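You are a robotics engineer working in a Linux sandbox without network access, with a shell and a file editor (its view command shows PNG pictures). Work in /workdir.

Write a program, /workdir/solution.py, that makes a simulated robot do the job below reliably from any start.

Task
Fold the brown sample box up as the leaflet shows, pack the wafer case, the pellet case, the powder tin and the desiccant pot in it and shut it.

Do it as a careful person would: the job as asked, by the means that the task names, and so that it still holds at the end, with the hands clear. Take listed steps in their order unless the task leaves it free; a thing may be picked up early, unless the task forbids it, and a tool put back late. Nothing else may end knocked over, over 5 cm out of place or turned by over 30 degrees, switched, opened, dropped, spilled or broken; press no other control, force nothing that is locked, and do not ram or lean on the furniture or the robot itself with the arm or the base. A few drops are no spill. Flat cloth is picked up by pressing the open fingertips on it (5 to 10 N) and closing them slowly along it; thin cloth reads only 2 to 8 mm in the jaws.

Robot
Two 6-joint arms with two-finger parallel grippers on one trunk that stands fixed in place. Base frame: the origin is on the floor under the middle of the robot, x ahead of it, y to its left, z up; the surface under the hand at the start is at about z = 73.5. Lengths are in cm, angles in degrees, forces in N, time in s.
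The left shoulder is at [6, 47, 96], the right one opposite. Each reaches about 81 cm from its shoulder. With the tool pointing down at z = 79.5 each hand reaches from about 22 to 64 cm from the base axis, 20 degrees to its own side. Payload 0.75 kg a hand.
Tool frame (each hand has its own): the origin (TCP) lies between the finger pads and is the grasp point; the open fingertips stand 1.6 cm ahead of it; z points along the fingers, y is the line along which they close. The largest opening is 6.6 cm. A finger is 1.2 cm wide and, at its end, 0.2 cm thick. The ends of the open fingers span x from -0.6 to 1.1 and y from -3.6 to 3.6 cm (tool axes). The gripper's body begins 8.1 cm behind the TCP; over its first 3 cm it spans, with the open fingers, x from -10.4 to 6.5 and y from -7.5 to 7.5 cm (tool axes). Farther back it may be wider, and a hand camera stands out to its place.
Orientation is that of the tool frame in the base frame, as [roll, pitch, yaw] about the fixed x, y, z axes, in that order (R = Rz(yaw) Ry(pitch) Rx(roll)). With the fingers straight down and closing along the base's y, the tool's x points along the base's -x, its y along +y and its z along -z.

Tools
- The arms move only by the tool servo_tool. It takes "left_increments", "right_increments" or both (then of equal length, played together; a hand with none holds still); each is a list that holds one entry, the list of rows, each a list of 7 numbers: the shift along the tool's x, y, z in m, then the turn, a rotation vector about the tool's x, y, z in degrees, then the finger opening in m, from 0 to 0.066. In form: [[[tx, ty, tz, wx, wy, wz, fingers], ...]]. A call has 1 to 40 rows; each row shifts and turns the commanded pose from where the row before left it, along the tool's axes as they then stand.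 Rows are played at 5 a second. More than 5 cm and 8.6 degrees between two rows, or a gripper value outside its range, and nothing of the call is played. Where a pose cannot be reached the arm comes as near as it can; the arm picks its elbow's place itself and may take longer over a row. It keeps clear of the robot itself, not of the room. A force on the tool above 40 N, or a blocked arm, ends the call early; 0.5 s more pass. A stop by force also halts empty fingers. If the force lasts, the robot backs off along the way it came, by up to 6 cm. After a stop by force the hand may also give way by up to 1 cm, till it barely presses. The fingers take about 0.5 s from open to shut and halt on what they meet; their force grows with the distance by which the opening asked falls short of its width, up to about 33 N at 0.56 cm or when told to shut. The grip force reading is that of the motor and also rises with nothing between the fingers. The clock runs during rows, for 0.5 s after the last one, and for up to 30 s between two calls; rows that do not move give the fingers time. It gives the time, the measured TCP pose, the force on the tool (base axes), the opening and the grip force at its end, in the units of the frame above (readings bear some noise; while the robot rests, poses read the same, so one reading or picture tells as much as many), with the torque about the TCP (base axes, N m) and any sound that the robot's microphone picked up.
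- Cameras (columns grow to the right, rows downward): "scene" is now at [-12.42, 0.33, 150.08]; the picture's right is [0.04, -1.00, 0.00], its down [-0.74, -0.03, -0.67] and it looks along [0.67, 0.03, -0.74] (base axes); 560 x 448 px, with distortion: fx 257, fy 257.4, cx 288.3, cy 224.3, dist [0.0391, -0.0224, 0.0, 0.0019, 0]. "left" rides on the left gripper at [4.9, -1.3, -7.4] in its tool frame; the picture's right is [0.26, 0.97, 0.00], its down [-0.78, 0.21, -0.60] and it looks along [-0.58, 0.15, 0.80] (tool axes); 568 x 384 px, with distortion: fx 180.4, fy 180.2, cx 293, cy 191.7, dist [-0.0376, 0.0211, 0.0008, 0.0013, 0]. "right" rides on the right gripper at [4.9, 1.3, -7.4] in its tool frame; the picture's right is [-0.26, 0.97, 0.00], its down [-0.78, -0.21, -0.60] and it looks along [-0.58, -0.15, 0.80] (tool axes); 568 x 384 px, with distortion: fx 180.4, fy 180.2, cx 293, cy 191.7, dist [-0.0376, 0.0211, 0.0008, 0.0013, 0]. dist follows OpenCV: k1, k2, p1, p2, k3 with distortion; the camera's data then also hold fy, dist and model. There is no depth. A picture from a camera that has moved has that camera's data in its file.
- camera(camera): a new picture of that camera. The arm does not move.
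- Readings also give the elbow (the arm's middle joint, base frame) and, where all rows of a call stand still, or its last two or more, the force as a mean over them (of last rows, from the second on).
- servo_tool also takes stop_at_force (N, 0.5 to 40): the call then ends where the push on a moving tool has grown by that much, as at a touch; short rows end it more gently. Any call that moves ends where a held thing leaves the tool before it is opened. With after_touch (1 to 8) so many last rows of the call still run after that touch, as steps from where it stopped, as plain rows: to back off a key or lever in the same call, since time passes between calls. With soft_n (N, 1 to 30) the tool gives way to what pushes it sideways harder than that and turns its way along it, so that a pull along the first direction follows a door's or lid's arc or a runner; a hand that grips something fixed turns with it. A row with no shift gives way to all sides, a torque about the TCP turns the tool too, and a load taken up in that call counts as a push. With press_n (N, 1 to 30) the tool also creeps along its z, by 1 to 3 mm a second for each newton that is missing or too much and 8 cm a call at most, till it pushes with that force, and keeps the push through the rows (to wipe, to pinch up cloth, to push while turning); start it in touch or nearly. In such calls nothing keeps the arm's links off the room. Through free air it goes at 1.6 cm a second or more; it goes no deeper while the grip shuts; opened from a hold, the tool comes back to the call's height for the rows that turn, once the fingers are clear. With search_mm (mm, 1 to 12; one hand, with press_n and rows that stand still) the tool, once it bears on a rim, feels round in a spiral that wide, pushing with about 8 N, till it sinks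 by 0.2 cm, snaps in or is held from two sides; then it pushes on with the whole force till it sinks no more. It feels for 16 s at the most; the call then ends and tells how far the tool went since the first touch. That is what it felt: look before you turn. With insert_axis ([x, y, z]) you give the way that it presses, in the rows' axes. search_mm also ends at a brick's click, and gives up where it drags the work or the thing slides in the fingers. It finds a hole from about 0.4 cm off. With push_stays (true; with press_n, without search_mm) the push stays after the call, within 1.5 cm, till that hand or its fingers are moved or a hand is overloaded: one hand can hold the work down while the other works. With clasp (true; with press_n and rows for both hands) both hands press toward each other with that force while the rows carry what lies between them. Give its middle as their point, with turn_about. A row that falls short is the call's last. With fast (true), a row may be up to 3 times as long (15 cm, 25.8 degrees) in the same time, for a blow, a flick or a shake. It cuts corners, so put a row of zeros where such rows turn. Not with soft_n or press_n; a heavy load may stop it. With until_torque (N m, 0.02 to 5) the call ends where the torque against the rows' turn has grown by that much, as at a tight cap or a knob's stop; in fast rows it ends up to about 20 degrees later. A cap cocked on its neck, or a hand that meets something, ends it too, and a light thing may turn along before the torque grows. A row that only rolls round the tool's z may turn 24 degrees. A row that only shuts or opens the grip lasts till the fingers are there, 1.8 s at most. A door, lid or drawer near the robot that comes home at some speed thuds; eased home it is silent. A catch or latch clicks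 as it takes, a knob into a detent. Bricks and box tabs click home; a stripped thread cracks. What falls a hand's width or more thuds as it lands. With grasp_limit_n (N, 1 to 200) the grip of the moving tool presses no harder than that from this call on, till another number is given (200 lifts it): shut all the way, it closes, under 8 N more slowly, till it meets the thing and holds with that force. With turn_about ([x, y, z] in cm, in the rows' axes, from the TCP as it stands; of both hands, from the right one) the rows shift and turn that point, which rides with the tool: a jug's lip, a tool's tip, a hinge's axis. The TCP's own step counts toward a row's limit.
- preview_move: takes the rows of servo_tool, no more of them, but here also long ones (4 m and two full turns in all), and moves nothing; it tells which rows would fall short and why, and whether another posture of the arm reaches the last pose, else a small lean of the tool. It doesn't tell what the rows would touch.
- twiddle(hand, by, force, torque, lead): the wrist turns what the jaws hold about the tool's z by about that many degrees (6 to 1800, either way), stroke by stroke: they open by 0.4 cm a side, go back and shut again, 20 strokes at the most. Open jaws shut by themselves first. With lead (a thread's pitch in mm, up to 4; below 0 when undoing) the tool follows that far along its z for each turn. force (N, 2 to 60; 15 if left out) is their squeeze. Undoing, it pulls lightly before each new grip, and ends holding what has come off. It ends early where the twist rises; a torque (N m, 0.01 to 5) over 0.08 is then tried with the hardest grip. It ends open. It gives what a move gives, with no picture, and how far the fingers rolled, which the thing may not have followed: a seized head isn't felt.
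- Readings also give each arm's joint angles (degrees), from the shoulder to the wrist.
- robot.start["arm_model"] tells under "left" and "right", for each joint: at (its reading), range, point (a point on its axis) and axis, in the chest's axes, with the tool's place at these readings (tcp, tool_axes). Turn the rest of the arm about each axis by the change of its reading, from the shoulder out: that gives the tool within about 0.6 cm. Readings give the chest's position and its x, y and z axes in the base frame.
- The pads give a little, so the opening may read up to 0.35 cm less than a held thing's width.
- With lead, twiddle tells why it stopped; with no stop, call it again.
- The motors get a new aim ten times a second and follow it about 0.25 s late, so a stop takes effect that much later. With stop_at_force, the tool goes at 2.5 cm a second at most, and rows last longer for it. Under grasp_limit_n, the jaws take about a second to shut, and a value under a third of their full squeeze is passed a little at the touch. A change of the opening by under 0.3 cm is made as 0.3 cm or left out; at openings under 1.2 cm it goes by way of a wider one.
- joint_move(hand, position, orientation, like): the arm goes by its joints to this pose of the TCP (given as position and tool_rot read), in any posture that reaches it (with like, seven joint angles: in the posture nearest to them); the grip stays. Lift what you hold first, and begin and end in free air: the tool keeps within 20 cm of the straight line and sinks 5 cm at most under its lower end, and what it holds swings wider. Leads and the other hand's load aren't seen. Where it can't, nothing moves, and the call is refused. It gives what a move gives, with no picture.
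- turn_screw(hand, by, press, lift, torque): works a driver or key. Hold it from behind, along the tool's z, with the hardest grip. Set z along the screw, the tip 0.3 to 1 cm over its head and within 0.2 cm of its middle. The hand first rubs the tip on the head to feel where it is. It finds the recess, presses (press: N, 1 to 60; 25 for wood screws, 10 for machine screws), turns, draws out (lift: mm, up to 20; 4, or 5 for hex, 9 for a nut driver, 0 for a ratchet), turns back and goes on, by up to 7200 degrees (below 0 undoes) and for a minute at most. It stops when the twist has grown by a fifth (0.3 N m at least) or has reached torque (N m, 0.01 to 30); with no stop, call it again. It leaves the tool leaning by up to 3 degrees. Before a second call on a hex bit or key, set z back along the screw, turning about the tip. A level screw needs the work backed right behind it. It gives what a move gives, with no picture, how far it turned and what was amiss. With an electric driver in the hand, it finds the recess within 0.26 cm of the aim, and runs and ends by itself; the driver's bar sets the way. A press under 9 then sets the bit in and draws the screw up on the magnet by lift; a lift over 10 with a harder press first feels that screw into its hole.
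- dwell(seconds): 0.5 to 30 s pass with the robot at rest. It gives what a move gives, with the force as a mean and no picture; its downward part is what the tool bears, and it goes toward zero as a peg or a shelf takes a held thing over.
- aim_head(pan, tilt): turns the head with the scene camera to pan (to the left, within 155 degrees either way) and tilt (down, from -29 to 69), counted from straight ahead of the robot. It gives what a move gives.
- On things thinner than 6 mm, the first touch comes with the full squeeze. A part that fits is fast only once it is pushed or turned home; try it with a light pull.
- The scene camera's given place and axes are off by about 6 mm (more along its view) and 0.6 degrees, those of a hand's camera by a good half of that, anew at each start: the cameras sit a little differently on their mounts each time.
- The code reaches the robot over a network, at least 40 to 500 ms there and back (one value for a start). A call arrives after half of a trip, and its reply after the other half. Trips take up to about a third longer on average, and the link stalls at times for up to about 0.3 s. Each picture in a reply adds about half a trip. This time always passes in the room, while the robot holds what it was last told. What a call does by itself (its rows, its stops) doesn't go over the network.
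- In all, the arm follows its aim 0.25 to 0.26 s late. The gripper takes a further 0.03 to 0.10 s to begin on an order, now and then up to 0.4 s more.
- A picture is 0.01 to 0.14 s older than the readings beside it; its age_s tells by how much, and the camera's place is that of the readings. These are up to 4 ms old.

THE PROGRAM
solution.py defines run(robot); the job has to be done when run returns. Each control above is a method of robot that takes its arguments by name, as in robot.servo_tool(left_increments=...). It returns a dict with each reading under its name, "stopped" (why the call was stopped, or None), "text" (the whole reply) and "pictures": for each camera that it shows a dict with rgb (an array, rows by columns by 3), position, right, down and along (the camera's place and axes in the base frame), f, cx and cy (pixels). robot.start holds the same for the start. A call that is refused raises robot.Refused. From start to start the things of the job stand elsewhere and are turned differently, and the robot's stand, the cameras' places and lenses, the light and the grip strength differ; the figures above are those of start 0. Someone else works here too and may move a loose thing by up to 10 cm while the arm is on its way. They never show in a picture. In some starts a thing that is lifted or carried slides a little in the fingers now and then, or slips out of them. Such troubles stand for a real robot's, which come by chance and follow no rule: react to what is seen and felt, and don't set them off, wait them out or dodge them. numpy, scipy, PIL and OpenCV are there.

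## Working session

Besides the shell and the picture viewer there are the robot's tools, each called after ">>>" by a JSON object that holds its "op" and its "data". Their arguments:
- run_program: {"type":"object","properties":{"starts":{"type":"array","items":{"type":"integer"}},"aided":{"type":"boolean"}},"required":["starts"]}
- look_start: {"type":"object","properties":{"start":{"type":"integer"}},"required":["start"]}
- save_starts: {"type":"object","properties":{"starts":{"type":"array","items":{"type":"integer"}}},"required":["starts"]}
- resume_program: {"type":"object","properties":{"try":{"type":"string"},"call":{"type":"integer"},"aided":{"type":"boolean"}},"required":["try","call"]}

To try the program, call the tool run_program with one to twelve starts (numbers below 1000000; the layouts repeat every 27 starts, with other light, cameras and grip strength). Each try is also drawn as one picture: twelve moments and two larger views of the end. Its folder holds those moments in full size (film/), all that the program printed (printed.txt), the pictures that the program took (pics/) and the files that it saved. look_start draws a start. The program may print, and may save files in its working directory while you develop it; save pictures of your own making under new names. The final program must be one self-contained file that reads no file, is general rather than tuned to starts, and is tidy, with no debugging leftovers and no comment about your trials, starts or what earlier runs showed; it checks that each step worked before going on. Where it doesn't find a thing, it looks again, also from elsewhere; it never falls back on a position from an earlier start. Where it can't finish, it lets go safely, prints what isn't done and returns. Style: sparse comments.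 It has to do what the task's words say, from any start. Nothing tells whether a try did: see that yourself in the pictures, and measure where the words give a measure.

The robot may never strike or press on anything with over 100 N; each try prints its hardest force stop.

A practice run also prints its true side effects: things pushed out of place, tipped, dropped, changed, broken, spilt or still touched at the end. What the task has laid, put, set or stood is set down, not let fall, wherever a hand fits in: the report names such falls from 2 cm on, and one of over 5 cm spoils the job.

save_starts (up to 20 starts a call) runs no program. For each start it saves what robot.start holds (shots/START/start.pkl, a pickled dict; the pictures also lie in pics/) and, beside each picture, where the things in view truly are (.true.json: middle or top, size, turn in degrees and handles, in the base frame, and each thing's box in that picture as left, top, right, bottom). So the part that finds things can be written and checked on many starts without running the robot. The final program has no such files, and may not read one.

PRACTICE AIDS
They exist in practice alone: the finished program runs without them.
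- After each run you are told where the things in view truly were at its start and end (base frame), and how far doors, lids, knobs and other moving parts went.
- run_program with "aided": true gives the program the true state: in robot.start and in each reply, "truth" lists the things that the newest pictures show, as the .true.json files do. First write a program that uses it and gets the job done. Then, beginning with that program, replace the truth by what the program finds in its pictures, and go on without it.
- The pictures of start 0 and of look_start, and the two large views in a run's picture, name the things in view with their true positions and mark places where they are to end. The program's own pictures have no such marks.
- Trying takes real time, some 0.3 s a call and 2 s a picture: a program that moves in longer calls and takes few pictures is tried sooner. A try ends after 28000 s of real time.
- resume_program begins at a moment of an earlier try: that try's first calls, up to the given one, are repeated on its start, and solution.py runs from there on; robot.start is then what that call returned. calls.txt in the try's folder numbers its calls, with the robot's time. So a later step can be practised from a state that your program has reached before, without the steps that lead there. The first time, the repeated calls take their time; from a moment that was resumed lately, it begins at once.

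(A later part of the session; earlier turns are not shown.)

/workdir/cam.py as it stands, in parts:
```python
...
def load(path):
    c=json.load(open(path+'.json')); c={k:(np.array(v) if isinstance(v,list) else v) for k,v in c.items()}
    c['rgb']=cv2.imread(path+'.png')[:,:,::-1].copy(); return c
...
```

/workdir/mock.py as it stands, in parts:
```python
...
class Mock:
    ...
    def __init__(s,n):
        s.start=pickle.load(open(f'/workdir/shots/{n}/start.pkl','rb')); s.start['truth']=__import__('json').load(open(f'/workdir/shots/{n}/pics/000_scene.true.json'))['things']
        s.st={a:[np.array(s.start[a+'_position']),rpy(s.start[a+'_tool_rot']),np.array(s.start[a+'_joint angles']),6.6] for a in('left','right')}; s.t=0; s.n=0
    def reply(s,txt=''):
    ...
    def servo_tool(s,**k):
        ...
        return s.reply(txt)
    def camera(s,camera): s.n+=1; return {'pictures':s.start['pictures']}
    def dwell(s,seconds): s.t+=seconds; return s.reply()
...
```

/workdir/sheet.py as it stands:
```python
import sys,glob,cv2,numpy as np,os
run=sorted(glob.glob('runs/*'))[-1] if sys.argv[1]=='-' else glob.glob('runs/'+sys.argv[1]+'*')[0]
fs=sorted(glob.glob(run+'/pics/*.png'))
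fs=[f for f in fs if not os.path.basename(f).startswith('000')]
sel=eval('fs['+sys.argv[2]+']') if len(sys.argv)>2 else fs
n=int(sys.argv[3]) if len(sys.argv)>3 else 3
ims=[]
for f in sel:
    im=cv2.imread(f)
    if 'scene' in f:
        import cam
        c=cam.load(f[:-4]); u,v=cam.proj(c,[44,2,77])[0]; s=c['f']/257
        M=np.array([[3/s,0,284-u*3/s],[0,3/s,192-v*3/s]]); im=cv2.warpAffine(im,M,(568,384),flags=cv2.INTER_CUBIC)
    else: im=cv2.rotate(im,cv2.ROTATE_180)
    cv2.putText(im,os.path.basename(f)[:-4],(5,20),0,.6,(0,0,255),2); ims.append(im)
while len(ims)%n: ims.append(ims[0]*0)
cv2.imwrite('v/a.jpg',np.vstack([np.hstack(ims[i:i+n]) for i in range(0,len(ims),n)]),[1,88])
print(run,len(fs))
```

```bash
cd /workdir && cat > core.py <<'EOF'
import cv2
import numpy as np
from scipy.spatial.transform import Rotation

TABLE = 73.5
UP = np.array([0., 0., 1.])
TIP = np.array([0., 0., 1.6])


def unit(v):
    v = np.asarray(v, float)
    return v / np.linalg.norm(v, axis=-1, keepdims=True)


def turn(axis, degrees=None):
    """Rotation about an axis, or by a rotation vector in degrees."""
    v = np.asarray(axis, float) if degrees is None else unit(axis) * degrees
    return cv2.Rodrigues(np.radians(v))[0]


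def rx(a):
    return turn([a, 0, 0])


def ry(a):
    return turn([0, a, 0])


def rz(a):
    return turn([0, 0, a])


def rotvec(R):
    return Rotation.from_matrix(R).as_rotvec(degrees=True)


def sin(a):
    return np.sin(np.radians(a))


def cos(a):
    return np.cos(np.radians(a))


def atan2(y, x):
    return np.degrees(np.arctan2(y, x))


def wrap(a):
    return (a + 180) % 360 - 180


def tool(along, across):
    """Tool axes with the fingers pointing `along` and closing as nearly as may be `across`."""
    z = unit(along)
    y = unit(across - z * (z @ across))
    return np.array([np.cross(y, z), y, z]).T


DOWN = tool(-UP, np.array([0., 1., 0.]))


class Failed(Exception):
    pass


# ---------------------------------------------------------------- arms

LOW = np.array([-175, -104, 14, -175, -105, -175.])
HIGH = np.array([175, 70, 178, 175, 126, 175.])
STIFFNESS = np.array([1.0, 4.6, 4.0, 0.18, 0.9, 0.18])      # N m per degree
SAG = np.array([0, 0.6, 0.2, 0, 0.2, 0])
DEAD_BAND = np.array([0.03, 0.62, 0.4, 0.25, 0.28, 0.1])
UPPER_ARM, FOREARM, HAND = np.array([5.955, 0, 30]), 30., 19.97


class Arm:
    """One arm. `error` holds its joint offsets, camera mount and base offset, as seen by its camera."""

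    def __init__(self, name, reading):
        self.name = name
        self.sign = -1 if name == 'left' else 1
        self.shoulder = np.array([6., -47. * self.sign, 96.])
        self.error = np.zeros(18)
        self.read(reading)
        self.gap = 6.6
        self.sent = (np.array(reading[name + '_position']) + [0, 0, .4], DOWN)
        self.aim, self.pull, self.slack = self.q.copy(), self.q.copy(), np.zeros(6)
        self.push, self.trim = np.zeros(3), np.zeros(6)

    def read(self, reading):
        n = self.name
        self.read_pose = (np.array(reading[n + '_position'], float),
                          Rotation.from_euler('xyz', reading[n + '_tool_rot'], degrees=True).as_matrix())
        self.q = np.array(reading[n + '_joint angles'], float)[[0, 1, 3, 4, 5, 6]]
        self.force = np.array(reading[n + '_contact_force'], float)
        self.opening = reading[n + '_finger_gap']

    def chain(self, q):
        """Nominal TCP place and axes, and each joint's axis and a point on it."""
        s = self.sign
        R1 = rz(s * q[0])
        R2 = R1 @ ry(q[1])
        R3 = R2 @ ry(q[2])
        R4 = R3 @ rz(s * q[3])
        R5 = R4 @ ry(q[4])
        elbow = self.shoulder + R2 @ UPPER_ARM
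        wrist = elbow + FOREARM * R3[:, 2]
        axes = np.array([s * UP, R1[:, 1], R1[:, 1], s * R3[:, 2], R4[:, 1], s * R5[:, 2]])
        points = np.array([self.shoulder, self.shoulder, elbow, wrist, wrist, wrist])
        return wrist + HAND * R5[:, 2], R5 @ rz(s * q[5]), axes, points

    def place(self, q, error=None):
        """True TCP place and axes at these joint readings."""
        e = self.error if error is None else error
        p, R = self.chain(q + e[:6])[:2]
        B = turn(e[15:])
        return self.shoulder + e[12:15] + B @ (p - self.shoulder), B @ R

    def joints(self, p, R, near):
        """Joint readings that put the TCP there, in the posture nearest to `near`; None if out of reach."""
        e, s = self.error, self.sign
        B = turn(e[15:]).T
        R = B @ R
        w = B @ (p - self.shoulder - e[12:15]) - HAND * R[:, 2]
        upper = np.linalg.norm(UPPER_ARM)
        c = (w @ w - upper ** 2 - FOREARM ** 2) / (2 * upper * FOREARM)
        if abs(c) > 1:
            return None
        bend, kink, waist = np.degrees(np.arccos(c)), atan2(UPPER_ARM[0], UPPER_ARM[2]), atan2(w[1], w[0])
        q1 = atan2(np.hypot(w[0], w[1]), w[2]) - atan2(FOREARM * sin(bend), upper + FOREARM * c) - kink
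        M = (rz(waist) @ ry(q1 + bend + kink)).T @ R
        q3, q4 = s * atan2(M[1, 2], M[0, 2]), np.degrees(np.arccos(np.clip(M[2, 2], -1, 1)))
        q5 = s * atan2(M[2, 1], -M[2, 0])
        options = np.array([[s * waist, q1, bend + kink, q3, q4, q5],
                            [s * waist, q1, bend + kink, q3 + 180, -q4, q5 + 180]]) - e[:6]
        options = near + wrap(options - near)
        return options[np.abs(options - near)[:, 3:5].sum(1).argmin()]

    def tip(self, point=TIP):
        p, R = self.place(self.q)
        return p + R @ point

    def aimed(self, point=TIP):
        p, R = self.place(self.aim)
        return p + R @ point, R

    def row(self, q, push, gap):
        """Rows that take the joints to q and bear with `push`, allowing for their give and friction."""
        p, R, axes, points = self.chain(q)
        pull = q + (np.cross(axes, p + R @ TIP - points) @ push) / 100 / STIFFNESS
        self.slack = np.clip(self.slack + (pull - self.pull) / .15, -1, 1)
        self.aim, self.pull, self.push, self.gap = q, pull, push, gap
        p, R = self.chain(pull - SAG + DEAD_BAND * self.slack + self.trim)[:2]
        p0, R0 = self.sent
        self.sent = (p, R)
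        w = rotvec(R0.T @ R)
        n = int(max(np.linalg.norm(p - p0) / 4.95, np.linalg.norm(w) / 8.55)) + 1
        return [[*((R0 @ turn(w * i / n)).T @ (p - p0) / n / 100), *(w / n), gap / 100] for i in range(n)]

    def rows(self, ways):
        out = []
        for way in ways:
            p0, R0 = self.aimed(way.point)
            f0 = self.push
            p1 = p0 if way.p is None else np.asarray(way.p, float)
            w = np.zeros(3) if way.R is None else rotvec(R0.T @ way.R)
            f1 = np.zeros(3) if way.push is None else np.asarray(way.push, float)
            gap = self.gap if way.gap is None else way.gap
            n = int(max(np.linalg.norm(p1 - p0) / way.step, np.linalg.norm(w) / 7.5, way.rows - .5)) + 1
            for k in np.arange(1, n + 1) / n:
                R = R0 @ turn(w * k)
                q = self.joints(p0 + (p1 - p0) * k - R @ way.point, R, self.aim)
                if q is None or (q < LOW).any() or (q > HIGH).any():
                    raise Failed('the %s hand cannot reach %s %s' % (self.name, p1.round(1), q))
                out += self.row(q, f0 + (f1 - f0) * k, gap)
        return [[float(x) for x in r] for r in out]


class Way:
    """A waypoint for a point of the hand; `step` is in cm per row, `push` the force to bear with."""

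    def __init__(self, p=None, R=None, gap=None, push=None, step=3.5, rows=1, point=TIP):
        self.p, self.R, self.gap, self.push = p, R, gap, push
        self.step, self.rows, self.point = step, rows, np.asarray(point, float)


class Body:
    def __init__(self, robot):
        self.robot = robot
        self.left, self.right = Arm('left', robot.start), Arm('right', robot.start)

    def move(self, *plans, **options):
        """Plays (arm, waypoints) pairs together."""
        rows = {arm: arm.rows(ways) for arm, ways in plans}
        n = max(map(len, rows.values()))
        for arm, r in rows.items():
            r += [[0., 0., 0., 0., 0., 0., arm.gap / 100]] * (n - len(r))
        for i in range(0, n, 40):
            reply = self.robot.servo_tool(**{a.name + '_increments': [r[i:i + 40]] for a, r in rows.items()}, **options)
            self.left.read(reply)
            self.right.read(reply)
            self.note(reply, rows)
            if reply['stopped']:
                raise Failed('a move was stopped: %s' % reply['stopped'])
        return reply

    def note(self, reply, rows):
        pass
EOF
cat > dev.py <<'EOF'

# ---- dev helpers
import pickle
np.set_printoptions(precision=2, suppress=True, linewidth=200)
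STD = ('time','left_','right_','chest','head pan','left joints','right joints')
def say(*a):
    with open('log.txt','a') as f: print(*a,file=f)
def _note(self, o, rows):
    ex=' | '.join(l for l in o['text'].split('\n') if not l.startswith(STD))[:200]
    for a in rows:
        p,R=a.aimed(); R2=a.place(a.q)[1]
        say('%.1f'%o['time'],a.name[0],'aim',p-[0,0,TABLE],'err',a.tip()-p,'rot',rotvec(R2@R.T).round(1),'push',a.push.round(0),'F',a.force.round(0),'gap',a.opening,o[a.name+'_grasp_force'],ex)
    with open('log.pkl','ab') as f: pickle.dump(([dict(name=a.name,aim=a.aim,pull=a.pull,slack=a.slack,sent=a.sent,push=a.push,q=a.q,error=a.error,moved=a in rows) for a in (self.left,self.right)],{k:v for k,v in o.items() if k not in('pictures',)}),f)
Body.note=_note
PIV={'left side':(-8.1,0),'right side':(8.1,0),'front wall':(0,-7.68),'back wall':(0,7.63)}
def short(n): return n[17:].replace('left ','L').replace('right ','R').replace(' ','')
def truth(o,tag=''):
    t=o.get('truth') or []
    b=[x for x in t if x['name']=='brown sample box']
    ang={short(x['name']):x['now'] for x in t if 'now' in x}
    say('   TRUTH',tag,*['%s %s %s'%(x['centre'],x['yaw'],x['tilt']) for x in b],*['%s=%.0f'%kv for kv in ang.items() if abs(kv[1])>.45],'(%d)'%len(ang))
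    if not b: return None,None,ang
    return np.array(b[0]['centre']),b[0]['yaw'],ang
def snap(robot,cam='scene',tag=''):
    return truth(robot.camera(camera=cam),cam+' '+tag)
CAL={(5,'left'):[0.09,0.3,0.08,-0.93,-1.25,3.26,0.09,0.27,0.04,-0.21,-0.17,-0.07,-0.49,-0.17,-0.02,0.2,-0.3,0],
(5,'right'):[1.04,0.82,-0.81,-3.27,1.94,0.34,-0.19,0.43,0.06,-0.11,-0.06,-0.05,0.38,0.02,-0.19,-0.07,-0.05,0.03],
(10,'left'):[0.14,0.17,-0.07,0.34,-2.54,-1.28,0.18,-0.19,-0.05,-0.26,0.06,0.03,-0.55,0.19,0.03,0.02,-0.03,0],
(10,'right'):[0.38,0.14,0.35,-1.41,-1.68,-0.59,0.18,0.2,-0.15,0.18,0,-0.02,-0.59,0.1,-0.19,-0.24,-0.42,0.01],
(23,'left'):[0.96,-0.03,-0.16,-1.15,-2.01,-0.39,-0.07,0.12,0.22,-0.01,0.19,-0.01,-0.46,0.38,-0.14,0.12,0.14,-0.03],
(23,'right'):[-0.67,0.27,-0.68,0.81,5.48,-1.01,0.12,0.15,0.09,-0.4,-0.24,-0.03,1.19,-0.13,-0.11,0.33,0.73,-0.02]}
def devbody(robot,s):
    B=Body(robot)
    for a in (B.left,B.right): a.error=np.array(CAL[s,a.name],float)
    return B
def run(robot):
    try: main(robot)
    except Failed as e: say('FAILED',e); print('FAILED',e)
EOF
cat > mk.sh <<'EOF'
#!/bin/bash
cat core.py dev.py "$@" > solution.py; python3 -m py_compile solution.py; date
EOF
cat > exp6.py <<'EOF'
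def main(robot):
    B=devbody(robot,23); L,R=B.left,B.right
    c,yaw,_=truth(robot.start); 
    def P(u,v,h): return np.r_[c[:2],TABLE]+rz(yaw)@[u,v,h]
    X,Y=np.eye(3)[:2]
    RL=tool([.25,-.45,-1],X)
    B.move((L,[Way(P(-1,3,8),RL,6.6),Way(P(-1,3,1.5))]),(R,[Way(P(0,-20,8),DOWN,0)]))
    B.move((L,[Way(P(-1,3,.25),step=.5),Way(push=[0,0,-12],rows=4)]))
    c,yaw,_=snap(robot)
    for name,Q,gap,pt,N in (('closed vertical',DOWN,0,(0,.2,1.6),4),('pad 10',rx(10)@DOWN,6.6,(0,-3.3,1.6),4),('closed 25',rx(25)@DOWN,0,(0,.2,1.6),4)):
        say(name)
        k=dict(point=pt)
        B.move((R,[Way(P(0,-19.2,3),Q,gap,**k),Way(P(0,-19.2,0),step=.7,**k),Way(push=[0,0,-3],rows=2,**k)]))
        B.move((R,[Way(P(0,-17.8,0),push=[0,0,-3],step=.4,**k),Way(push=[0,N,-2],rows=3,**k)]))
        snap(robot,'right','pushed')
        B.move((R,[Way(P(0,-7.7-10.1*cos(a),10.1*sin(a)),push=[0,N*cos(a),-N*sin(a)*.5],step=.4,**k) for a in (0,3,6,9,12,15)]))
        snap(robot,'right','lifted')
        B.move((R,[Way(P(0,-20,4),**k)]))
        c,yaw,_=snap(robot)
EOF
./mk.sh exp6.py; python3 mock.py 23; cat /tmp/m/log.txt; rm /tmp/m/log.*
```

```text
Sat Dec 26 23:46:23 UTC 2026
   TRUTH  [45.5, -1.0, 73.6] 0.0 0 (10)
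6.3 l aim [44.5  2.   1.5] err [-0.31  0.25 -0.71] rot [0.2 0.5 0.1] push [0. 0. 0.] F [0. 0. 0.] gap 6.6000000000000005 0 
6.3 r aim [ 45.5 -21.    8. ] err [ 0.34  0.03 -0.1 ] rot [-0.2 -0.4  0.3] push [0. 0. 0.] F [0. 0. 0.] gap 0.0 0 
8.4 l aim [44.5   2.    0.25] err [-1.51  1.82 -3.14] rot [ 4.2  2.4 -1.4] push [  0.   0. -12.] F [0. 0. 0.] gap 6.6000000000000005 0 
   TRUTH scene  (0)
closed verticalTraceback (most recent call last):
  File "/workdir/mock.py", line 36, in <module>
    m=Mock(int(sys.argv[1])); runpy.run_path(src)['run'](m); print('END',m.t,m.n)
                              ~~~~~~~~~~~~~~~~~~~~~~~~~~^^^
  File "/workdir/solution.py", line 246, in run
    try: main(robot)
         ~~~~^^^^^^^
  File "/workdir/solution.py", line 260, in main
    B.move((R,[Way(P(0,-19.2,3),Q,gap,**k),Way(P(0,-19.2,0),step=.7,**k),Way(push=[0,0,-3],rows=2,**k)]))
                   ~^^^^^^^^^^^
  File "/workdir/solution.py", line 251, in P
    def P(u,v,h): return np.r_[c[:2],TABLE]+rz(yaw)@[u,v,h]
                               ~^^^^
TypeError: 'NoneType' object is not subscriptable
```

```bash
cd /workdir && sed -i "s/return {'pictures':s.start\['pictures'\]}/return {'pictures':s.start['pictures'],'truth':s.start['truth']}/" mock.py && sed -i "s/s.st={a:\[np.array(s.start\[a+'_position'\]),rpy(s.start\[a+'_tool_rot'\])/s.st={a:[np.array(s.start[a+'_position'])+[0,0,.4],rpy([180,0,180])/" mock.py && rm -f /tmp/m/log.*; python3 mock.py 23; cut -c1-120 /tmp/m/log.txt | tail -8; rm /tmp/m/log.*
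```

```text
END 34.0 24
closed 25
28.1 r aim [ 45.5  -20.38  -0.08] err [-0.1  -0.33 -0.43] rot [-0.8 -0.2  0.7] push [ 0.  0. -3.] F [0. 0. 0.] gap 0.0 0
30.2 r aim [ 45.5  -18.98  -0.08] err [-0.04  1.8   1.02] rot [ 1.7 -0.7 -0. ] push [ 0.  4. -2.] F [0. 0. 0.] gap 0.0 0
   TRUTH right pushed [45.5, -1.0, 73.6] 0.0 0 (10)
33.1 r aim [ 45.5  -18.64   2.53] err [0.   1.88 1.58] rot [ 2.1 -1.   0.2] push [ 0.  4. -1.] F [0. 0. 0.] gap 0.0 0 
   TRUTH right lifted [45.5, -1.0, 73.6] 0.0 0 (10)
34.0 r aim [ 45.5  -21.18   3.92] err [0.21 0.02 0.86] rot [ 0.3 -1.   0.3] push [0. 0. 0.] F [0. 0. 0.] gap 0.0 0 
   TRUTH scene  [45.5, -1.0, 73.6] 0.0 0 (10)
```

>>> {"op": "run_program", "data": {"starts": [23], "aided": true}}

```text
start 23: the program ran to its end; ended at 32 s after 24 calls; force stops 0; side effects: courier box is still touched; picture: runs/012_start23/film.png
truly, at the start (base frame, cm): brown sample box middle [45.5, -1.0, 73.6], turned 0.0 degrees; wafer case middle [44.1, 40.0, 74.4], turned 31.0 degrees; brown sample box inside top [45.5, -0.8, 73.8], turned 0.0 degrees; pellet case middle [54.7, 34.2, 74.4], turned 41.0 degrees; powder tin middle [68.0, -25.0, 74.5], turned -76.0 degrees; desiccant pot middle [51.2, -26.5, 74.5], turned 132.0 degrees; brown sample box left front ear middle [35.0, -11.3, 73.6], turned to -0.0 degrees (shut 90.0, open 0.0); brown sample box left side middle [35.0, -1.1, 73.6], turned to -0.0 degrees (shut 90.0, open 0.0); brown sample box left lid wing middle [35.9, 18.9, 73.6], turned to 0.0 degrees (shut 90.0, open 0.0); brown sample box front wall middle [45.6, -11.1, 73.6], turned to -0.0 degrees (shut 90.0, open 0.0); brown sample box wall top middle [45.6, -13.8, 73.6], turned to -0.0 degrees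 (shut 90.0, open 0.0); brown sample box lid middle [45.4, 18.6, 73.6], turned to 0.0 degrees (shut 90.0, open 0.0); brown sample box inner wall middle [45.6, -16.5, 73.6], turned to 0.0 degrees (shut 90.0, open 0.0); brown sample box left back ear middle [34.9, 9.0, 73.6], turned to 0.0 degrees (shut 90.0, open 0.0); brown sample box lid flap middle [45.4, 27.7, 73.6], turned to 0.0 degrees (shut 90.0, open 0.0); brown sample box back wall middle [45.5, 9.1, 73.6], turned to -0.0 degrees (shut 90.0, open 0.0)
truly, at the end (base frame, cm): brown sample box middle [46.1, -1.5, 73.6], turned 1.0 degrees; wafer case middle [44.1, 40.0, 74.4], turned 31.0 degrees; brown sample box inside top [46.1, -1.4, 73.8], turned 1.0 degrees; pellet case middle [54.7, 34.2, 74.4], turned 41.0 degrees; powder tin middle [68.0, -25.0, 74.5], turned -76.0 degrees; desiccant pot middle [51.2, -26.5, 74.5], turned 132.0 degrees; brown sample box back wall middle [45.9, 8.5, 73.6], turned to 0.1 degrees (shut 90.0, open 0.0); brown sample box inner wall middle [46.4, -17.0, 73.7], turned to -0.0 degrees (shut 90.0, open 0.0); brown sample box wall top middle [46.3, -14.3, 73.7], turned to -0.0 degrees (shut 90.0, open 0.0); brown sample box left side middle [35.5, -1.7, 73.6], turned to 0.1 degrees (shut 90.0, open 0.0); brown sample box left back ear middle [35.4, 8.3, 73.7], turned to 0.1 degrees (shut 90.0, open 0.0); brown sample box front wall middle [46.3, -11.6, 73.7], turned to -0.0 degrees (shut 90.0, open 0.0); brown sample box right side middle [56.7, -1.3, 73.7], turned to 0.0 degrees (shut 90.0, open 0.0); brown sample box right back ear middle [56.5, 8.7, 73.7], turned to 0.1 degrees (shut 90.0, open 0.0); brown sample box right front ear middle [56.8, -11.6, 73.7], turned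 to 0.0 degrees (shut 90.0, open 0.0); brown sample box left front ear middle [35.7, -12.0, 73.7], turned to -0.0 degrees (shut 90.0, open 0.0)
truly, parts that move: brown sample box left front ear turns from 90 (shut) to 0 (open) degrees: -0 at the start, -0 to -0 on the way, -0 at the end; brown sample box left side turns from 90 (shut) to 0 (open) degrees: -0 at the start, -0 to 0.1 on the way, 0.1 at the end; brown sample box left lid wing turns from 90 (shut) to 0 (open) degrees: 0 at the start, 0 to 0 on the way, 0 at the end; brown sample box front wall turns from 90 (shut) to 0 (open) degrees: -0 at the start, -0 to 0.1 on the way, -0 at the end; brown sample box wall top turns from 90 (shut) to 0 (open) degrees: -0 at the start, -0 to -0 on the way, -0 at the end; brown sample box lid turns from 90 (shut) to 0 (open) degrees: 0 at the start, -0.1 to 0 on the way, -0.1 at the end; brown sample box inner wall turns from 90 (shut) to 0 (open) degrees: 0 at the start, 0 to 0 on the way, -0 at the end; brown sample box left back ear turns from 90 (shut) to 0 (open) degrees: 0 at the start, 0 to 0.1 on the way, 0.1 at the end
```

```bash
cd /workdir; cat runs/012_start23/log.txt; python3 sheet.py - : 4
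```

```text
   TRUTH  [45.5, -1.0, 73.6] 0.0 0 (10)
3.4 l aim [44.5  2.   1.5] err [-0.25  0.26 -0.25] rot [ 0.4  0.4 -0.1] push [0. 0. 0.] F [-6.  6.  7.] gap 6.6 0.1 
3.4 r aim [ 45.5 -21.    8. ] err [0.02 0.06 0.13] rot [0.  0.1 0.3] push [0. 0. 0.] F [-4. -4.  1.] gap 0.0 21.4 
5.4 l aim [44.5   2.    0.25] err [ 0.18 -0.14  0.94] rot [-0.4 -0.3  0.9] push [  0.   0. -12.] F [ 1. -2. 25.] gap 6.49 0.1 
   TRUTH scene  [46.1, -1.6, 73.6] 1.0 0 (10)
closed vertical
8.0 r aim [ 46.44 -21.     0.  ] err [-0.35 -0.01 -0.38] rot [-0.4  0.4  0.5] push [ 0.  0. -3.] F [-0. -1.  2.] gap 0.0 21.6 
10.1 r aim [ 46.41 -19.6    0.  ] err [-0.1   0.11 -0.12] rot [ 1.   1.  -1.3] push [ 0.  4. -2.] F [ -2. -11.   0.] gap 0.0 20.8 
   TRUTH right pushed [46.1, -1.6, 73.6] 1.0 0 (10)
13.0 r aim [ 46.4  -19.25   2.61] err [-1.22  1.98 -0.22] rot [ 2.1  1.2 -0. ] push [ 0.  4. -1.] F [ 1.  2. -5.] gap 0.0 20.9 
   TRUTH right lifted [46.1, -1.6, 73.6] 1.0 0 (11)
14.2 r aim [ 46.45 -21.8    4.  ] err [-0.12 -0.06 -0.25] rot [-0.3  0.8  0.3] push [0. 0. 0.] F [ 7.  4. -4.] gap 0.0 21.2 
   TRUTH scene  [46.1, -1.6, 73.6] 1.0 0 (10)
pad 10
16.8 r aim [ 46.44 -17.55   0.57] err [-0.4  -0.18 -0.46] rot [-0.7  0.5  0.9] push [ 0.  0. -3.] F [-2. -1.  3.] gap 6.57 0.1 
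18.9 r aim [ 46.41 -16.15   0.57] err [ 0.01  0.15 -0.07] rot [ 0.7  0.7 -0.9] push [ 0.  4. -2.] F [-2. -8. -0.] gap 6.6 0.2 
   TRUTH right pushed [46.1, -1.6, 73.6] 1.0 0 (10)
21.9 r aim [ 46.4  -15.8    3.19] err [-1.17  1.78 -0.13] rot [1.5 1.2 0.3] push [ 0.  4. -1.] F [ 1. -0. -5.] gap 6.59 0.2 
   TRUTH right lifted [46.1, -1.5, 73.6] 1.0 0 (10)
23.1 r aim [ 46.45 -18.35   4.57] err [-0.12 -0.26 -0.26] rot [-0.5  0.7  0.2] push [0. 0. 0.] F [ 8.  5. -4.] gap 6.59 0.1 
   TRUTH scene  [46.1, -1.5, 73.6] 1.0 0 (10)
closed 25
25.6 r aim [ 46.44 -20.88  -0.08] err [-0.11 -0.28 -0.24] rot [-0.7 -0.1  0.8] push [ 0.  0. -3.] F [ 1. -0.  3.] gap 0.0 21.5 
27.8 r aim [ 46.41 -19.48  -0.08] err [-0.69  1.6   0.24] rot [1.1 0.5 0.3] push [ 0.  4. -2.] F [ 1.  0. -2.] gap 0.0 21.1 
   TRUTH right pushed [46.1, -1.5, 73.6] 1.0 0 (10)
30.8 r aim [ 46.4  -19.13   2.53] err [-0.68  1.49  0.18] rot [1.3 1.  0.2] push [ 0.  4. -1.] F [ 4.  2. -4.] gap 0.0 22.1 
   TRUTH right lifted [46.1, -1.5, 73.6] 1.0 0 (10)
31.9 r aim [ 46.45 -21.68   3.92] err [-0.13 -0.15 -0.28] rot [-0.3  0.5  0.1] push [0. 0. 0.] F [ 8.  3. -5.] gap 0.0 21.7 
   TRUTH scene  [46.1, -1.5, 73.6] 1.0 0 (10)
runs/012_start23 10
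```

View /workdir/v/a.jpg

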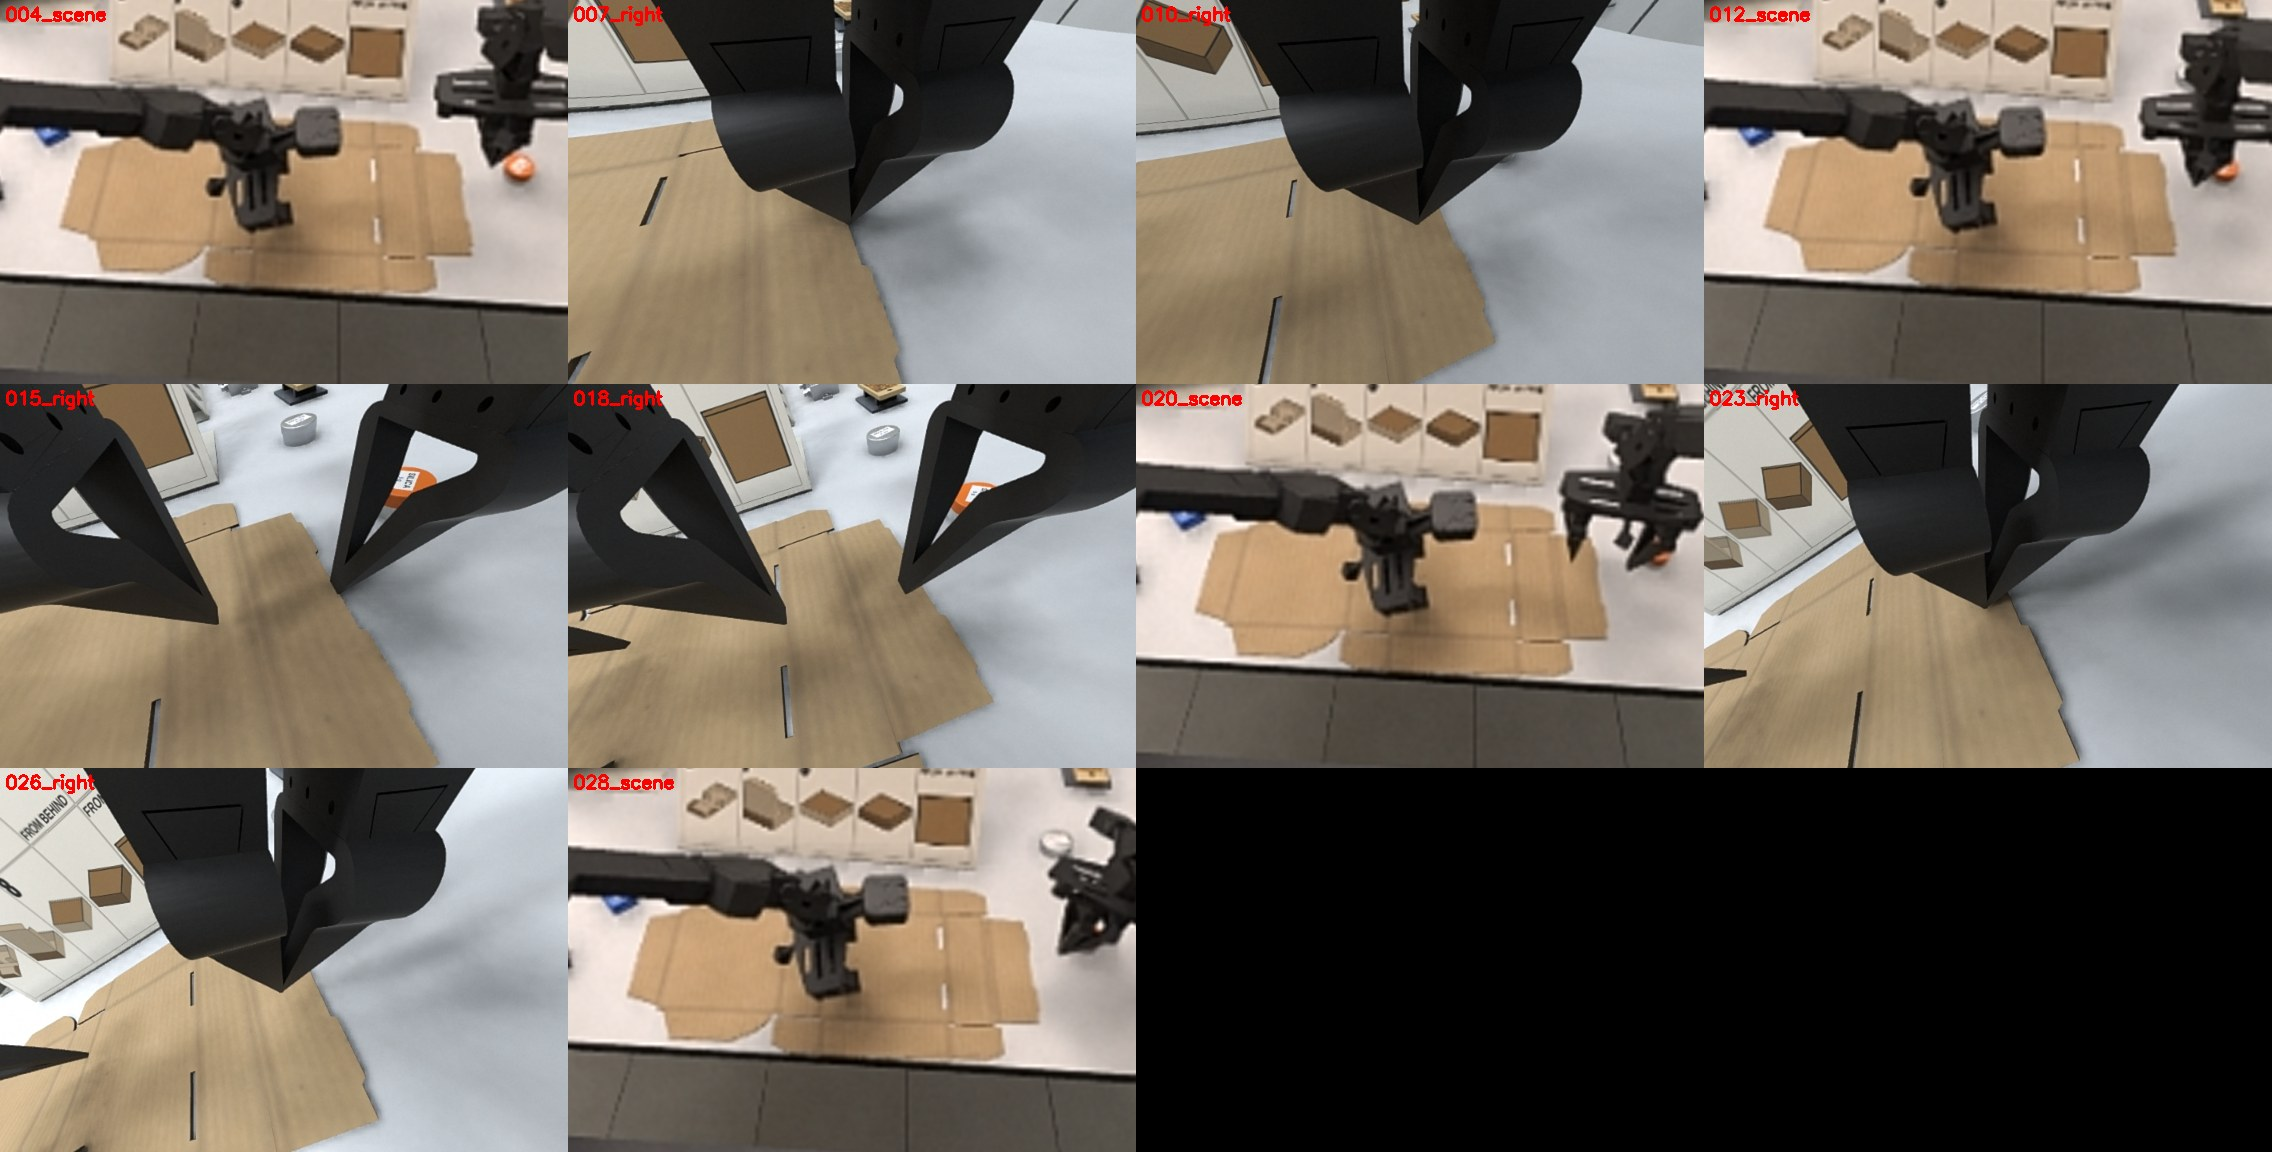

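```bash
cd /workdir && cat >> dev.py <<'EOF'
def which(robot):
    c=[x for x in robot.start['truth'] if x['name']=='brown sample box'][0]['centre']
    return {CENT}[tuple(c[:2])]
EOF
python3 - <<'EOF'
import json
d={}
for s in range(27):
    t=json.load(open(f'/workdir/shots/{s}/pics/000_scene.true.json'))['things'][0]; d[tuple(t['centre'][:2])]=s
    if s in(5,10,23): print(s,t)
src=open('/workdir/dev.py').read().replace('{CENT}',repr(d)); open('/workdir/dev.py','w').write(src)
EOF
cat > exp7.py <<'EOF'
def main(robot):
    s=which(robot); B=devbody(robot,s); L,R=B.left,B.right
    c,yaw,_=truth(robot.start)
    def P(u,v,h): return np.r_[c[:2],TABLE]+rz(yaw)@[u,v,h]
    def V(*a): return rz(yaw)@a
    X,Y=np.eye(3)[:2]
    RL=tool(V(0,-.6,-1),V(1,0,0))
    B.move((L,[Way(P(-1,4,8),RL,6.6),Way(P(-1,4,1.5))]),(R,[Way(P(0,-20,8),DOWN,6.6)]))
    B.move((L,[Way(P(-1,4,.35),step=.5),Way(push=[0,0,-14],rows=4)]))
    c,yaw,_=snap(robot)
    var={23:[(10,4,7),(30,4,7)],5:[(3,8,9),(20,8,9)],10:[(42,8,16),(15,2,6)]}[s]
    for t,N,D in var:
        say('tilt',t,'N',N,'D',D)
        k=dict(point=(0,-3.3,1.6)); Q=rz(yaw)@rx(t)@DOWN
        B.move((R,[Way(P(0,-19.2,3),Q,6.6,**k),Way(P(0,-19.2,0),step=.7,**k),Way(push=[0,0,-D],rows=2,**k)]))
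        h=R.tip(k['point'])[2]-TABLE
        B.move((R,[Way(P(0,-17.8,h),push=[0,0,-D],step=.4,**k)]))
        B.move((R,[Way(push=V(0,N,-D),rows=3,**k)]))
        snap(robot,'right','pushed')
        B.move((R,[Way(push=V(0,N,-D/2),rows=3,**k)]))
        B.move((R,[Way(push=V(0,N,0),rows=3,**k)]))
        for z in (.2,.4,.8):
            B.move((R,[Way(P(0,-17.8,h+z),push=V(0,N,0),step=.15,**k)]))
        snap(robot,'right','lifted')
        B.move((R,[Way(P(0,-20,4),**k)]))
        c,yaw,_=snap(robot)
EOF
./mk.sh exp7.py; for s in 23 5 10; do python3 mock.py $s; done; rm /tmp/m/log.*
```

```text
5 {'name': 'brown sample box', 'centre': [46.3, 3.4, 73.6], 'size': [16.3, 15.3, 0.3], 'yaw': 3.0, 'tilt': 0, 'foot_top_z': [73.5, 73.8], 'box': [299, 246, 347, 291]}
10 {'name': 'brown sample box', 'centre': [48.3, -6.6, 73.6], 'size': [16.3, 15.3, 0.3], 'yaw': 1.0, 'tilt': 0, 'foot_top_z': [73.5, 73.8], 'box': [268, 191, 311, 227]}
23 {'name': 'brown sample box', 'centre': [45.5, -1.0, 73.6], 'size': [16.3, 15.3, 0.3], 'yaw': 0.0, 'tilt': 0, 'foot_top_z': [73.5, 73.8], 'box': [281, 242, 324, 280]}
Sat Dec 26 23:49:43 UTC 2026
END 34.39999999999999 27
END 34.599999999999994 27
END 36.199999999999996 27
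```

>>> {"op": "run_program", "data": {"starts": [23,5,10], "aided": true}}

```text
start 23: the program ran to its end; ended at 31 s after 27 calls; force stops 0; side effects: courier box is still touched; picture: runs/013_start23/film.png
truly, at the start (base frame, cm): brown sample box middle [45.5, -1.0, 73.6], turned 0.0 degrees; wafer case middle [44.1, 40.0, 74.4], turned 31.0 degrees; brown sample box inside top [45.5, -0.8, 73.8], turned 0.0 degrees; pellet case middle [54.7, 34.2, 74.4], turned 41.0 degrees; powder tin middle [68.0, -25.0, 74.5], turned -76.0 degrees; desiccant pot middle [51.2, -26.5, 74.5], turned 132.0 degrees; brown sample box left front ear middle [35.0, -11.3, 73.6], turned to -0.0 degrees (shut 90.0, open 0.0); brown sample box left side middle [35.0, -1.1, 73.6], turned to -0.0 degrees (shut 90.0, open 0.0); brown sample box left lid wing middle [35.9, 18.9, 73.6], turned to 0.0 degrees (shut 90.0, open 0.0); brown sample box front wall middle [45.6, -11.1, 73.6], turned to -0.0 degrees (shut 90.0, open 0.0); brown sample box wall top middle [45.6, -13.8, 73.6], turned to -0.0 degrees (shut 90.0, open 0.0); brown sample box lid middle [45.4, 18.6, 73.6], turned to 0.0 degrees (shut 90.0, open 0.0); brown sample box inner wall middle [45.6, -16.5, 73.6], turned to 0.0 degrees (shut 90.0, open 0.0); brown sample box left back ear middle [34.9, 9.0, 73.6], turned to 0.0 degrees (shut 90.0, open 0.0); brown sample box lid flap middle [45.4, 27.7, 73.6], turned to 0.0 degrees (shut 90.0, open 0.0); brown sample box back wall middle [45.5, 9.1, 73.6], turned to -0.0 degrees (shut 90.0, open 0.0)
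truly, at the end (base frame, cm): brown sample box middle [45.7, -0.6, 73.6], turned 1.0 degrees; wafer case middle [44.1, 40.0, 74.4], turned 31.0 degrees; brown sample box inside top [45.7, -0.5, 73.8], turned 1.0 degrees; pellet case middle [54.7, 34.2, 74.4], turned 41.0 degrees; powder tin middle [68.0, -25.0, 74.5], turned -76.0 degrees; desiccant pot middle [51.2, -26.5, 74.5], turned 132.0 degrees; brown sample box back wall middle [45.4, 9.4, 73.6], turned to 0.2 degrees (shut 90.0, open 0.0); brown sample box inner wall middle [46.1, -16.1, 73.7], turned to 1.0 degrees (shut 90.0, open 0.0); brown sample box wall top middle [46.0, -13.4, 73.7], turned to 0.9 degrees (shut 90.0, open 0.0); brown sample box front wall middle [45.9, -10.7, 73.7], turned to -0.0 degrees (shut 90.0, open 0.0); brown sample box left side middle [35.1, -0.9, 73.7], turned to 0.2 degrees (shut 90.0, open 0.0); brown sample box left back ear middle [34.9, 9.1, 73.7], turned to 0.2 degrees (shut 90.0, open 0.0); brown sample box right side middle [56.3, -0.4, 73.7], turned to 0.0 degrees (shut 90.0, open 0.0); brown sample box right back ear middle [56.0, 9.7, 73.7], turned to 0.1 degrees (shut 90.0, open 0.0); brown sample box left front ear middle [35.4, -11.1, 73.7], turned to -0.0 degrees (shut 90.0, open 0.0); brown sample box right front ear middle [56.5, -10.6, 73.7], turned to -0.0 degrees (shut 90.0, open 0.0)
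truly, parts that move: brown sample box left front ear turns from 90 (shut) to 0 (open) degrees: -0 at the start, -0 to -0 on the way, -0 at the end; brown sample box left side turns from 90 (shut) to 0 (open) degrees: -0 at the start, -0 to 0.2 on the way, 0.2 at the end; brown sample box left lid wing turns from 90 (shut) to 0 (open) degrees: 0 at the start, 0 to 0 on the way, 0 at the end; brown sample box front wall turns from 90 (shut) to 0 (open) degrees: -0 at the start, -0 to 4.1 on the way, -0 at the end; brown sample box wall top turns from 90 (shut) to 0 (open) degrees: -0 at the start, -0 to 1.9 on the way, 0.9 at the end; brown sample box lid turns from 90 (shut) to 0 (open) degrees: 0 at the start, 0 to 0 on the way, -0 at the end; brown sample box inner wall turns from 90 (shut) to 0 (open) degrees: 0 at the start, 0 to 1.5 on the way, 1 at the end; brown sample box left back ear turns from 90 (shut) to 0 (open) degrees: 0 at the start, 0 to 0.2 on the way, 0.2 at the end

start 5: the program ran to its end; ended at 30 s after 27 calls; force stops 0; side effects: courier box is still touched; picture: runs/013_start5/film.png
truly, at the start (base frame, cm): brown sample box middle [46.3, 3.4, 73.6], turned 3.0 degrees; wafer case middle [40.8, 45.2, 74.4], turned -163.0 degrees; brown sample box inside top [46.3, 3.6, 73.8], turned 3.0 degrees; pellet case middle [55.6, 37.8, 74.4], turned 36.0 degrees; powder tin middle [46.0, -20.0, 74.5], turned -151.0 degrees; desiccant pot middle [34.8, -15.5, 74.5], turned 0.0 degrees; brown sample box left front ear middle [36.3, -7.3, 73.6], turned to -0.0 degrees (shut 90.0, open 0.0); brown sample box left side middle [35.8, 2.9, 73.6], turned to -0.0 degrees (shut 90.0, open 0.0); brown sample box front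 wall middle [46.8, -6.7, 73.6], turned to -0.0 degrees (shut 90.0, open 0.0); brown sample box wall top middle [46.9, -9.4, 73.6], turned to -0.0 degrees (shut 90.0, open 0.0); brown sample box inner wall middle [47.0, -12.1, 73.6], turned to 0.0 degrees (shut 90.0, open 0.0); brown sample box left back ear middle [35.4, 12.9, 73.6], turned to 0.0 degrees (shut 90.0, open 0.0); brown sample box back wall middle [45.9, 13.5, 73.6], turned to -0.0 degrees (shut 90.0, open 0.0); brown sample box right front ear middle [57.3, -6.4, 73.6], turned to -0.0 degrees (shut 90.0, open 0.0); brown sample box left lid wing middle [35.9, 22.9, 73.6], turned to 0.0 degrees (shut 90.0, open 0.0); brown sample box right side middle [56.9, 3.9, 73.6], turned to -0.0 degrees (shut 90.0, open 0.0)
truly, at the end (base frame, cm): brown sample box middle [46.8, 4.1, 73.6], turned 5.0 degrees; wafer case middle [40.8, 45.2, 74.4], turned -163.0 degrees; brown sample box inside top [46.7, 4.3, 73.8], turned 5.0 degrees; pellet case middle [55.6, 37.8, 74.4], turned 36.0 degrees; powder tin middle [46.0, -20.0, 74.5], turned -151.0 degrees; desiccant pot middle [34.8, -15.5, 74.5], turned 0.0 degrees; brown sample box back wall middle [45.8, 14.2, 73.7], turned to 0.3 degrees (shut 90.0, open 0.0); brown sample box inner wall middle [48.2, -11.3, 73.7], turned to 0.7 degrees (shut 90.0, open 0.0); brown sample box wall top middle [47.9, -8.6, 73.7], turned to 0.5 degrees (shut 90.0, open 0.0); brown sample box front wall middle [47.7, -5.9, 73.7], turned to -0.0 degrees (shut 90.0, open 0.0); brown sample box left side middle [36.2, 3.2, 73.7], turned to 0.2 degrees (shut 90.0, open 0.0); brown sample box left back ear middle [35.3, 13.1, 73.7], turned to 0.2 degrees (shut 90.0, open 0.0);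 brown sample box right side middle [57.3, 5.1, 73.7], turned to 0.1 degrees (shut 90.0, open 0.0); brown sample box right back ear middle [56.3, 15.1, 73.7], turned to 0.1 degrees (shut 90.0, open 0.0); brown sample box left front ear middle [37.2, -7.0, 73.7], turned to -0.0 degrees (shut 90.0, open 0.0); brown sample box right front ear middle [58.2, -5.1, 73.7], turned to -0.0 degrees (shut 90.0, open 0.0)
truly, parts that move: brown sample box left front ear turns from 90 (shut) to 0 (open) degrees: -0 at the start, -0 to -0 on the way, -0 at the end; brown sample box left side turns from 90 (shut) to 0 (open) degrees: -0 at the start, -0 to 0.2 on the way, 0.2 at the end; brown sample box front wall turns from 90 (shut) to 0 (open) degrees: -0 at the start, -0.2 to 3.1 on the way, -0 at the end; brown sample box wall top turns from 90 (shut) to 0 (open) degrees: -0 at the start, -0 to 2.9 on the way, 0.5 at the end; brown sample box inner wall turns from 90 (shut) to 0 (open) degrees: 0 at the start, 0 to 2.4 on the way, 0.7 at the end; brown sample box left back ear turns from 90 (shut) to 0 (open) degrees: 0 at the start, 0 to 0.2 on the way, 0.2 at the end; brown sample box back wall turns from 90 (shut) to 0 (open) degrees: -0 at the start, -0 to 0.3 on the way, 0.3 at the end; brown sample box right front ear turns from 90 (shut) to 0 (open) degrees: -0 at the start, -0 to -0 on the way, -0 at the end

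start 10: the program ran to its end; ended at 39 s after 27 calls; force stops 0; side effects: courier box is still touched; picture: runs/013_start10/film.png
truly, at the start (base frame, cm): brown sample box middle [48.3, -6.6, 73.6], turned 1.0 degrees; wafer case middle [42.9, 32.0, 74.4], turned -160.0 degrees; brown sample box inside top [48.3, -6.5, 73.8], turned 1.0 degrees; pellet case middle [57.0, 41.1, 74.4], turned -23.0 degrees; powder tin middle [52.6, -29.8, 74.5], turned -125.0 degrees; desiccant pot middle [44.6, -43.2, 74.5], turned -157.0 degrees; brown sample box left side middle [37.7, -6.9, 73.6], turned to -0.0 degrees (shut 90.0, open 0.0); brown sample box left front ear middle [38.0, -17.1, 73.6], turned to -0.0 degrees (shut 90.0, open 0.0); brown sample box left lid wing middle [38.3, 13.1, 73.6], turned to 0.0 degrees (shut 90.0, open 0.0); brown sample box left back ear middle [37.5, 3.1, 73.6], turned to 0.0 degrees (shut 90.0, open 0.0); brown sample box front wall middle [48.5, -16.7, 73.6], turned to -0.0 degrees (shut 90.0, open 0.0); brown sample box lid middle [47.8, 13.0, 73.6], turned to 0.0 degrees (shut 90.0, open 0.0); brown sample box wall top middle [48.6, -19.5, 73.6], turned to -0.0 degrees (shut 90.0, open 0.0); brown sample box back wall middle [48.1, 3.4, 73.6], turned to -0.0 degrees (shut 90.0, open 0.0); brown sample box inner wall middle [48.7, -22.2, 73.6], turned to 0.0 degrees (shut 90.0, open 0.0); brown sample box lid flap middle [47.6, 22.1, 73.6], turned to 0.0 degrees (shut 90.0, open 0.0)
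truly, at the end (base frame, cm): brown sample box middle [48.6, -6.0, 73.6], turned 4.0 degrees; wafer case middle [42.9, 32.0, 74.4], turned -160.0 degrees; brown sample box inside top [48.6, -5.8, 73.8], turned 4.0 degrees; pellet case middle [57.0, 41.1, 74.4], turned -23.0 degrees; powder tin middle [52.6, -29.8, 74.5], turned -126.0 degrees; desiccant pot middle [44.6, -43.2, 74.5], turned -157.0 degrees; brown sample box back wall middle [47.9, 4.1, 73.6], turned to 0.2 degrees (shut 90.0, open 0.0); brown sample box inner wall middle [49.6, -21.4, 73.8], turned to 1.3 degrees (shut 90.0, open 0.0); brown sample box wall top middle [49.4, -18.7, 73.7], turned to 1.1 degrees (shut 90.0, open 0.0); brown sample box front wall middle [49.3, -16.0, 73.7], turned to 0.1 degrees (shut 90.0, open 0.0); brown sample box left side middle [38.1, -6.6, 73.7], turned to 0.2 degrees (shut 90.0, open 0.0); brown sample box left back ear middle [37.4, 3.4, 73.7], turned to 0.2 degrees (shut 90.0, open 0.0); brown sample box right side middle [59.2, -5.3, 73.7], turned to 0.1 degrees (shut 90.0, open 0.0); brown sample box right back ear middle [58.5, 4.7, 73.7], turned to 0.1 degrees (shut 90.0, open 0.0); brown sample box left front ear middle [38.7, -16.9, 73.7], turned to -0.0 degrees (shut 90.0, open 0.0); brown sample box right front ear middle [59.8, -15.5, 73.7], turned to -0.0 degrees (shut 90.0, open 0.0)
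truly, parts that move: brown sample box left side turns from 90 (shut) to 0 (open) degrees: -0 at the start, -0 to 0.2 on the way, 0.2 at the end; brown sample box left front ear turns from 90 (shut) to 0 (open) degrees: -0 at the start, -0 to -0 on the way, -0 at the end; brown sample box left lid wing turns from 90 (shut) to 0 (open) degrees: 0 at the start, 0 to 0 on the way, 0 at the end; brown sample box left back ear turns from 90 (shut) to 0 (open) degrees: 0 at the start, 0 to 0.2 on the way, 0.2 at the end; brown sample box front wall turns from 90 (shut) to 0 (open) degrees: -0 at the start, -0 to 2.5 on the way, 0.1 at the end; brown sample box lid turns from 90 (shut) to 0 (open) degrees: 0 at the start, -0.2 to 0 on the way, -0.2 at the end; brown sample box wall top turns from 90 (shut) to 0 (open) degrees: -0 at the start, -0.1 to 3.9 on the way, 1.1 at the end; brown sample box back wall turns from 90 (shut) to 0 (open) degrees: -0 at the start, -0 to 0.2 on the way, 0.2 at the end
```

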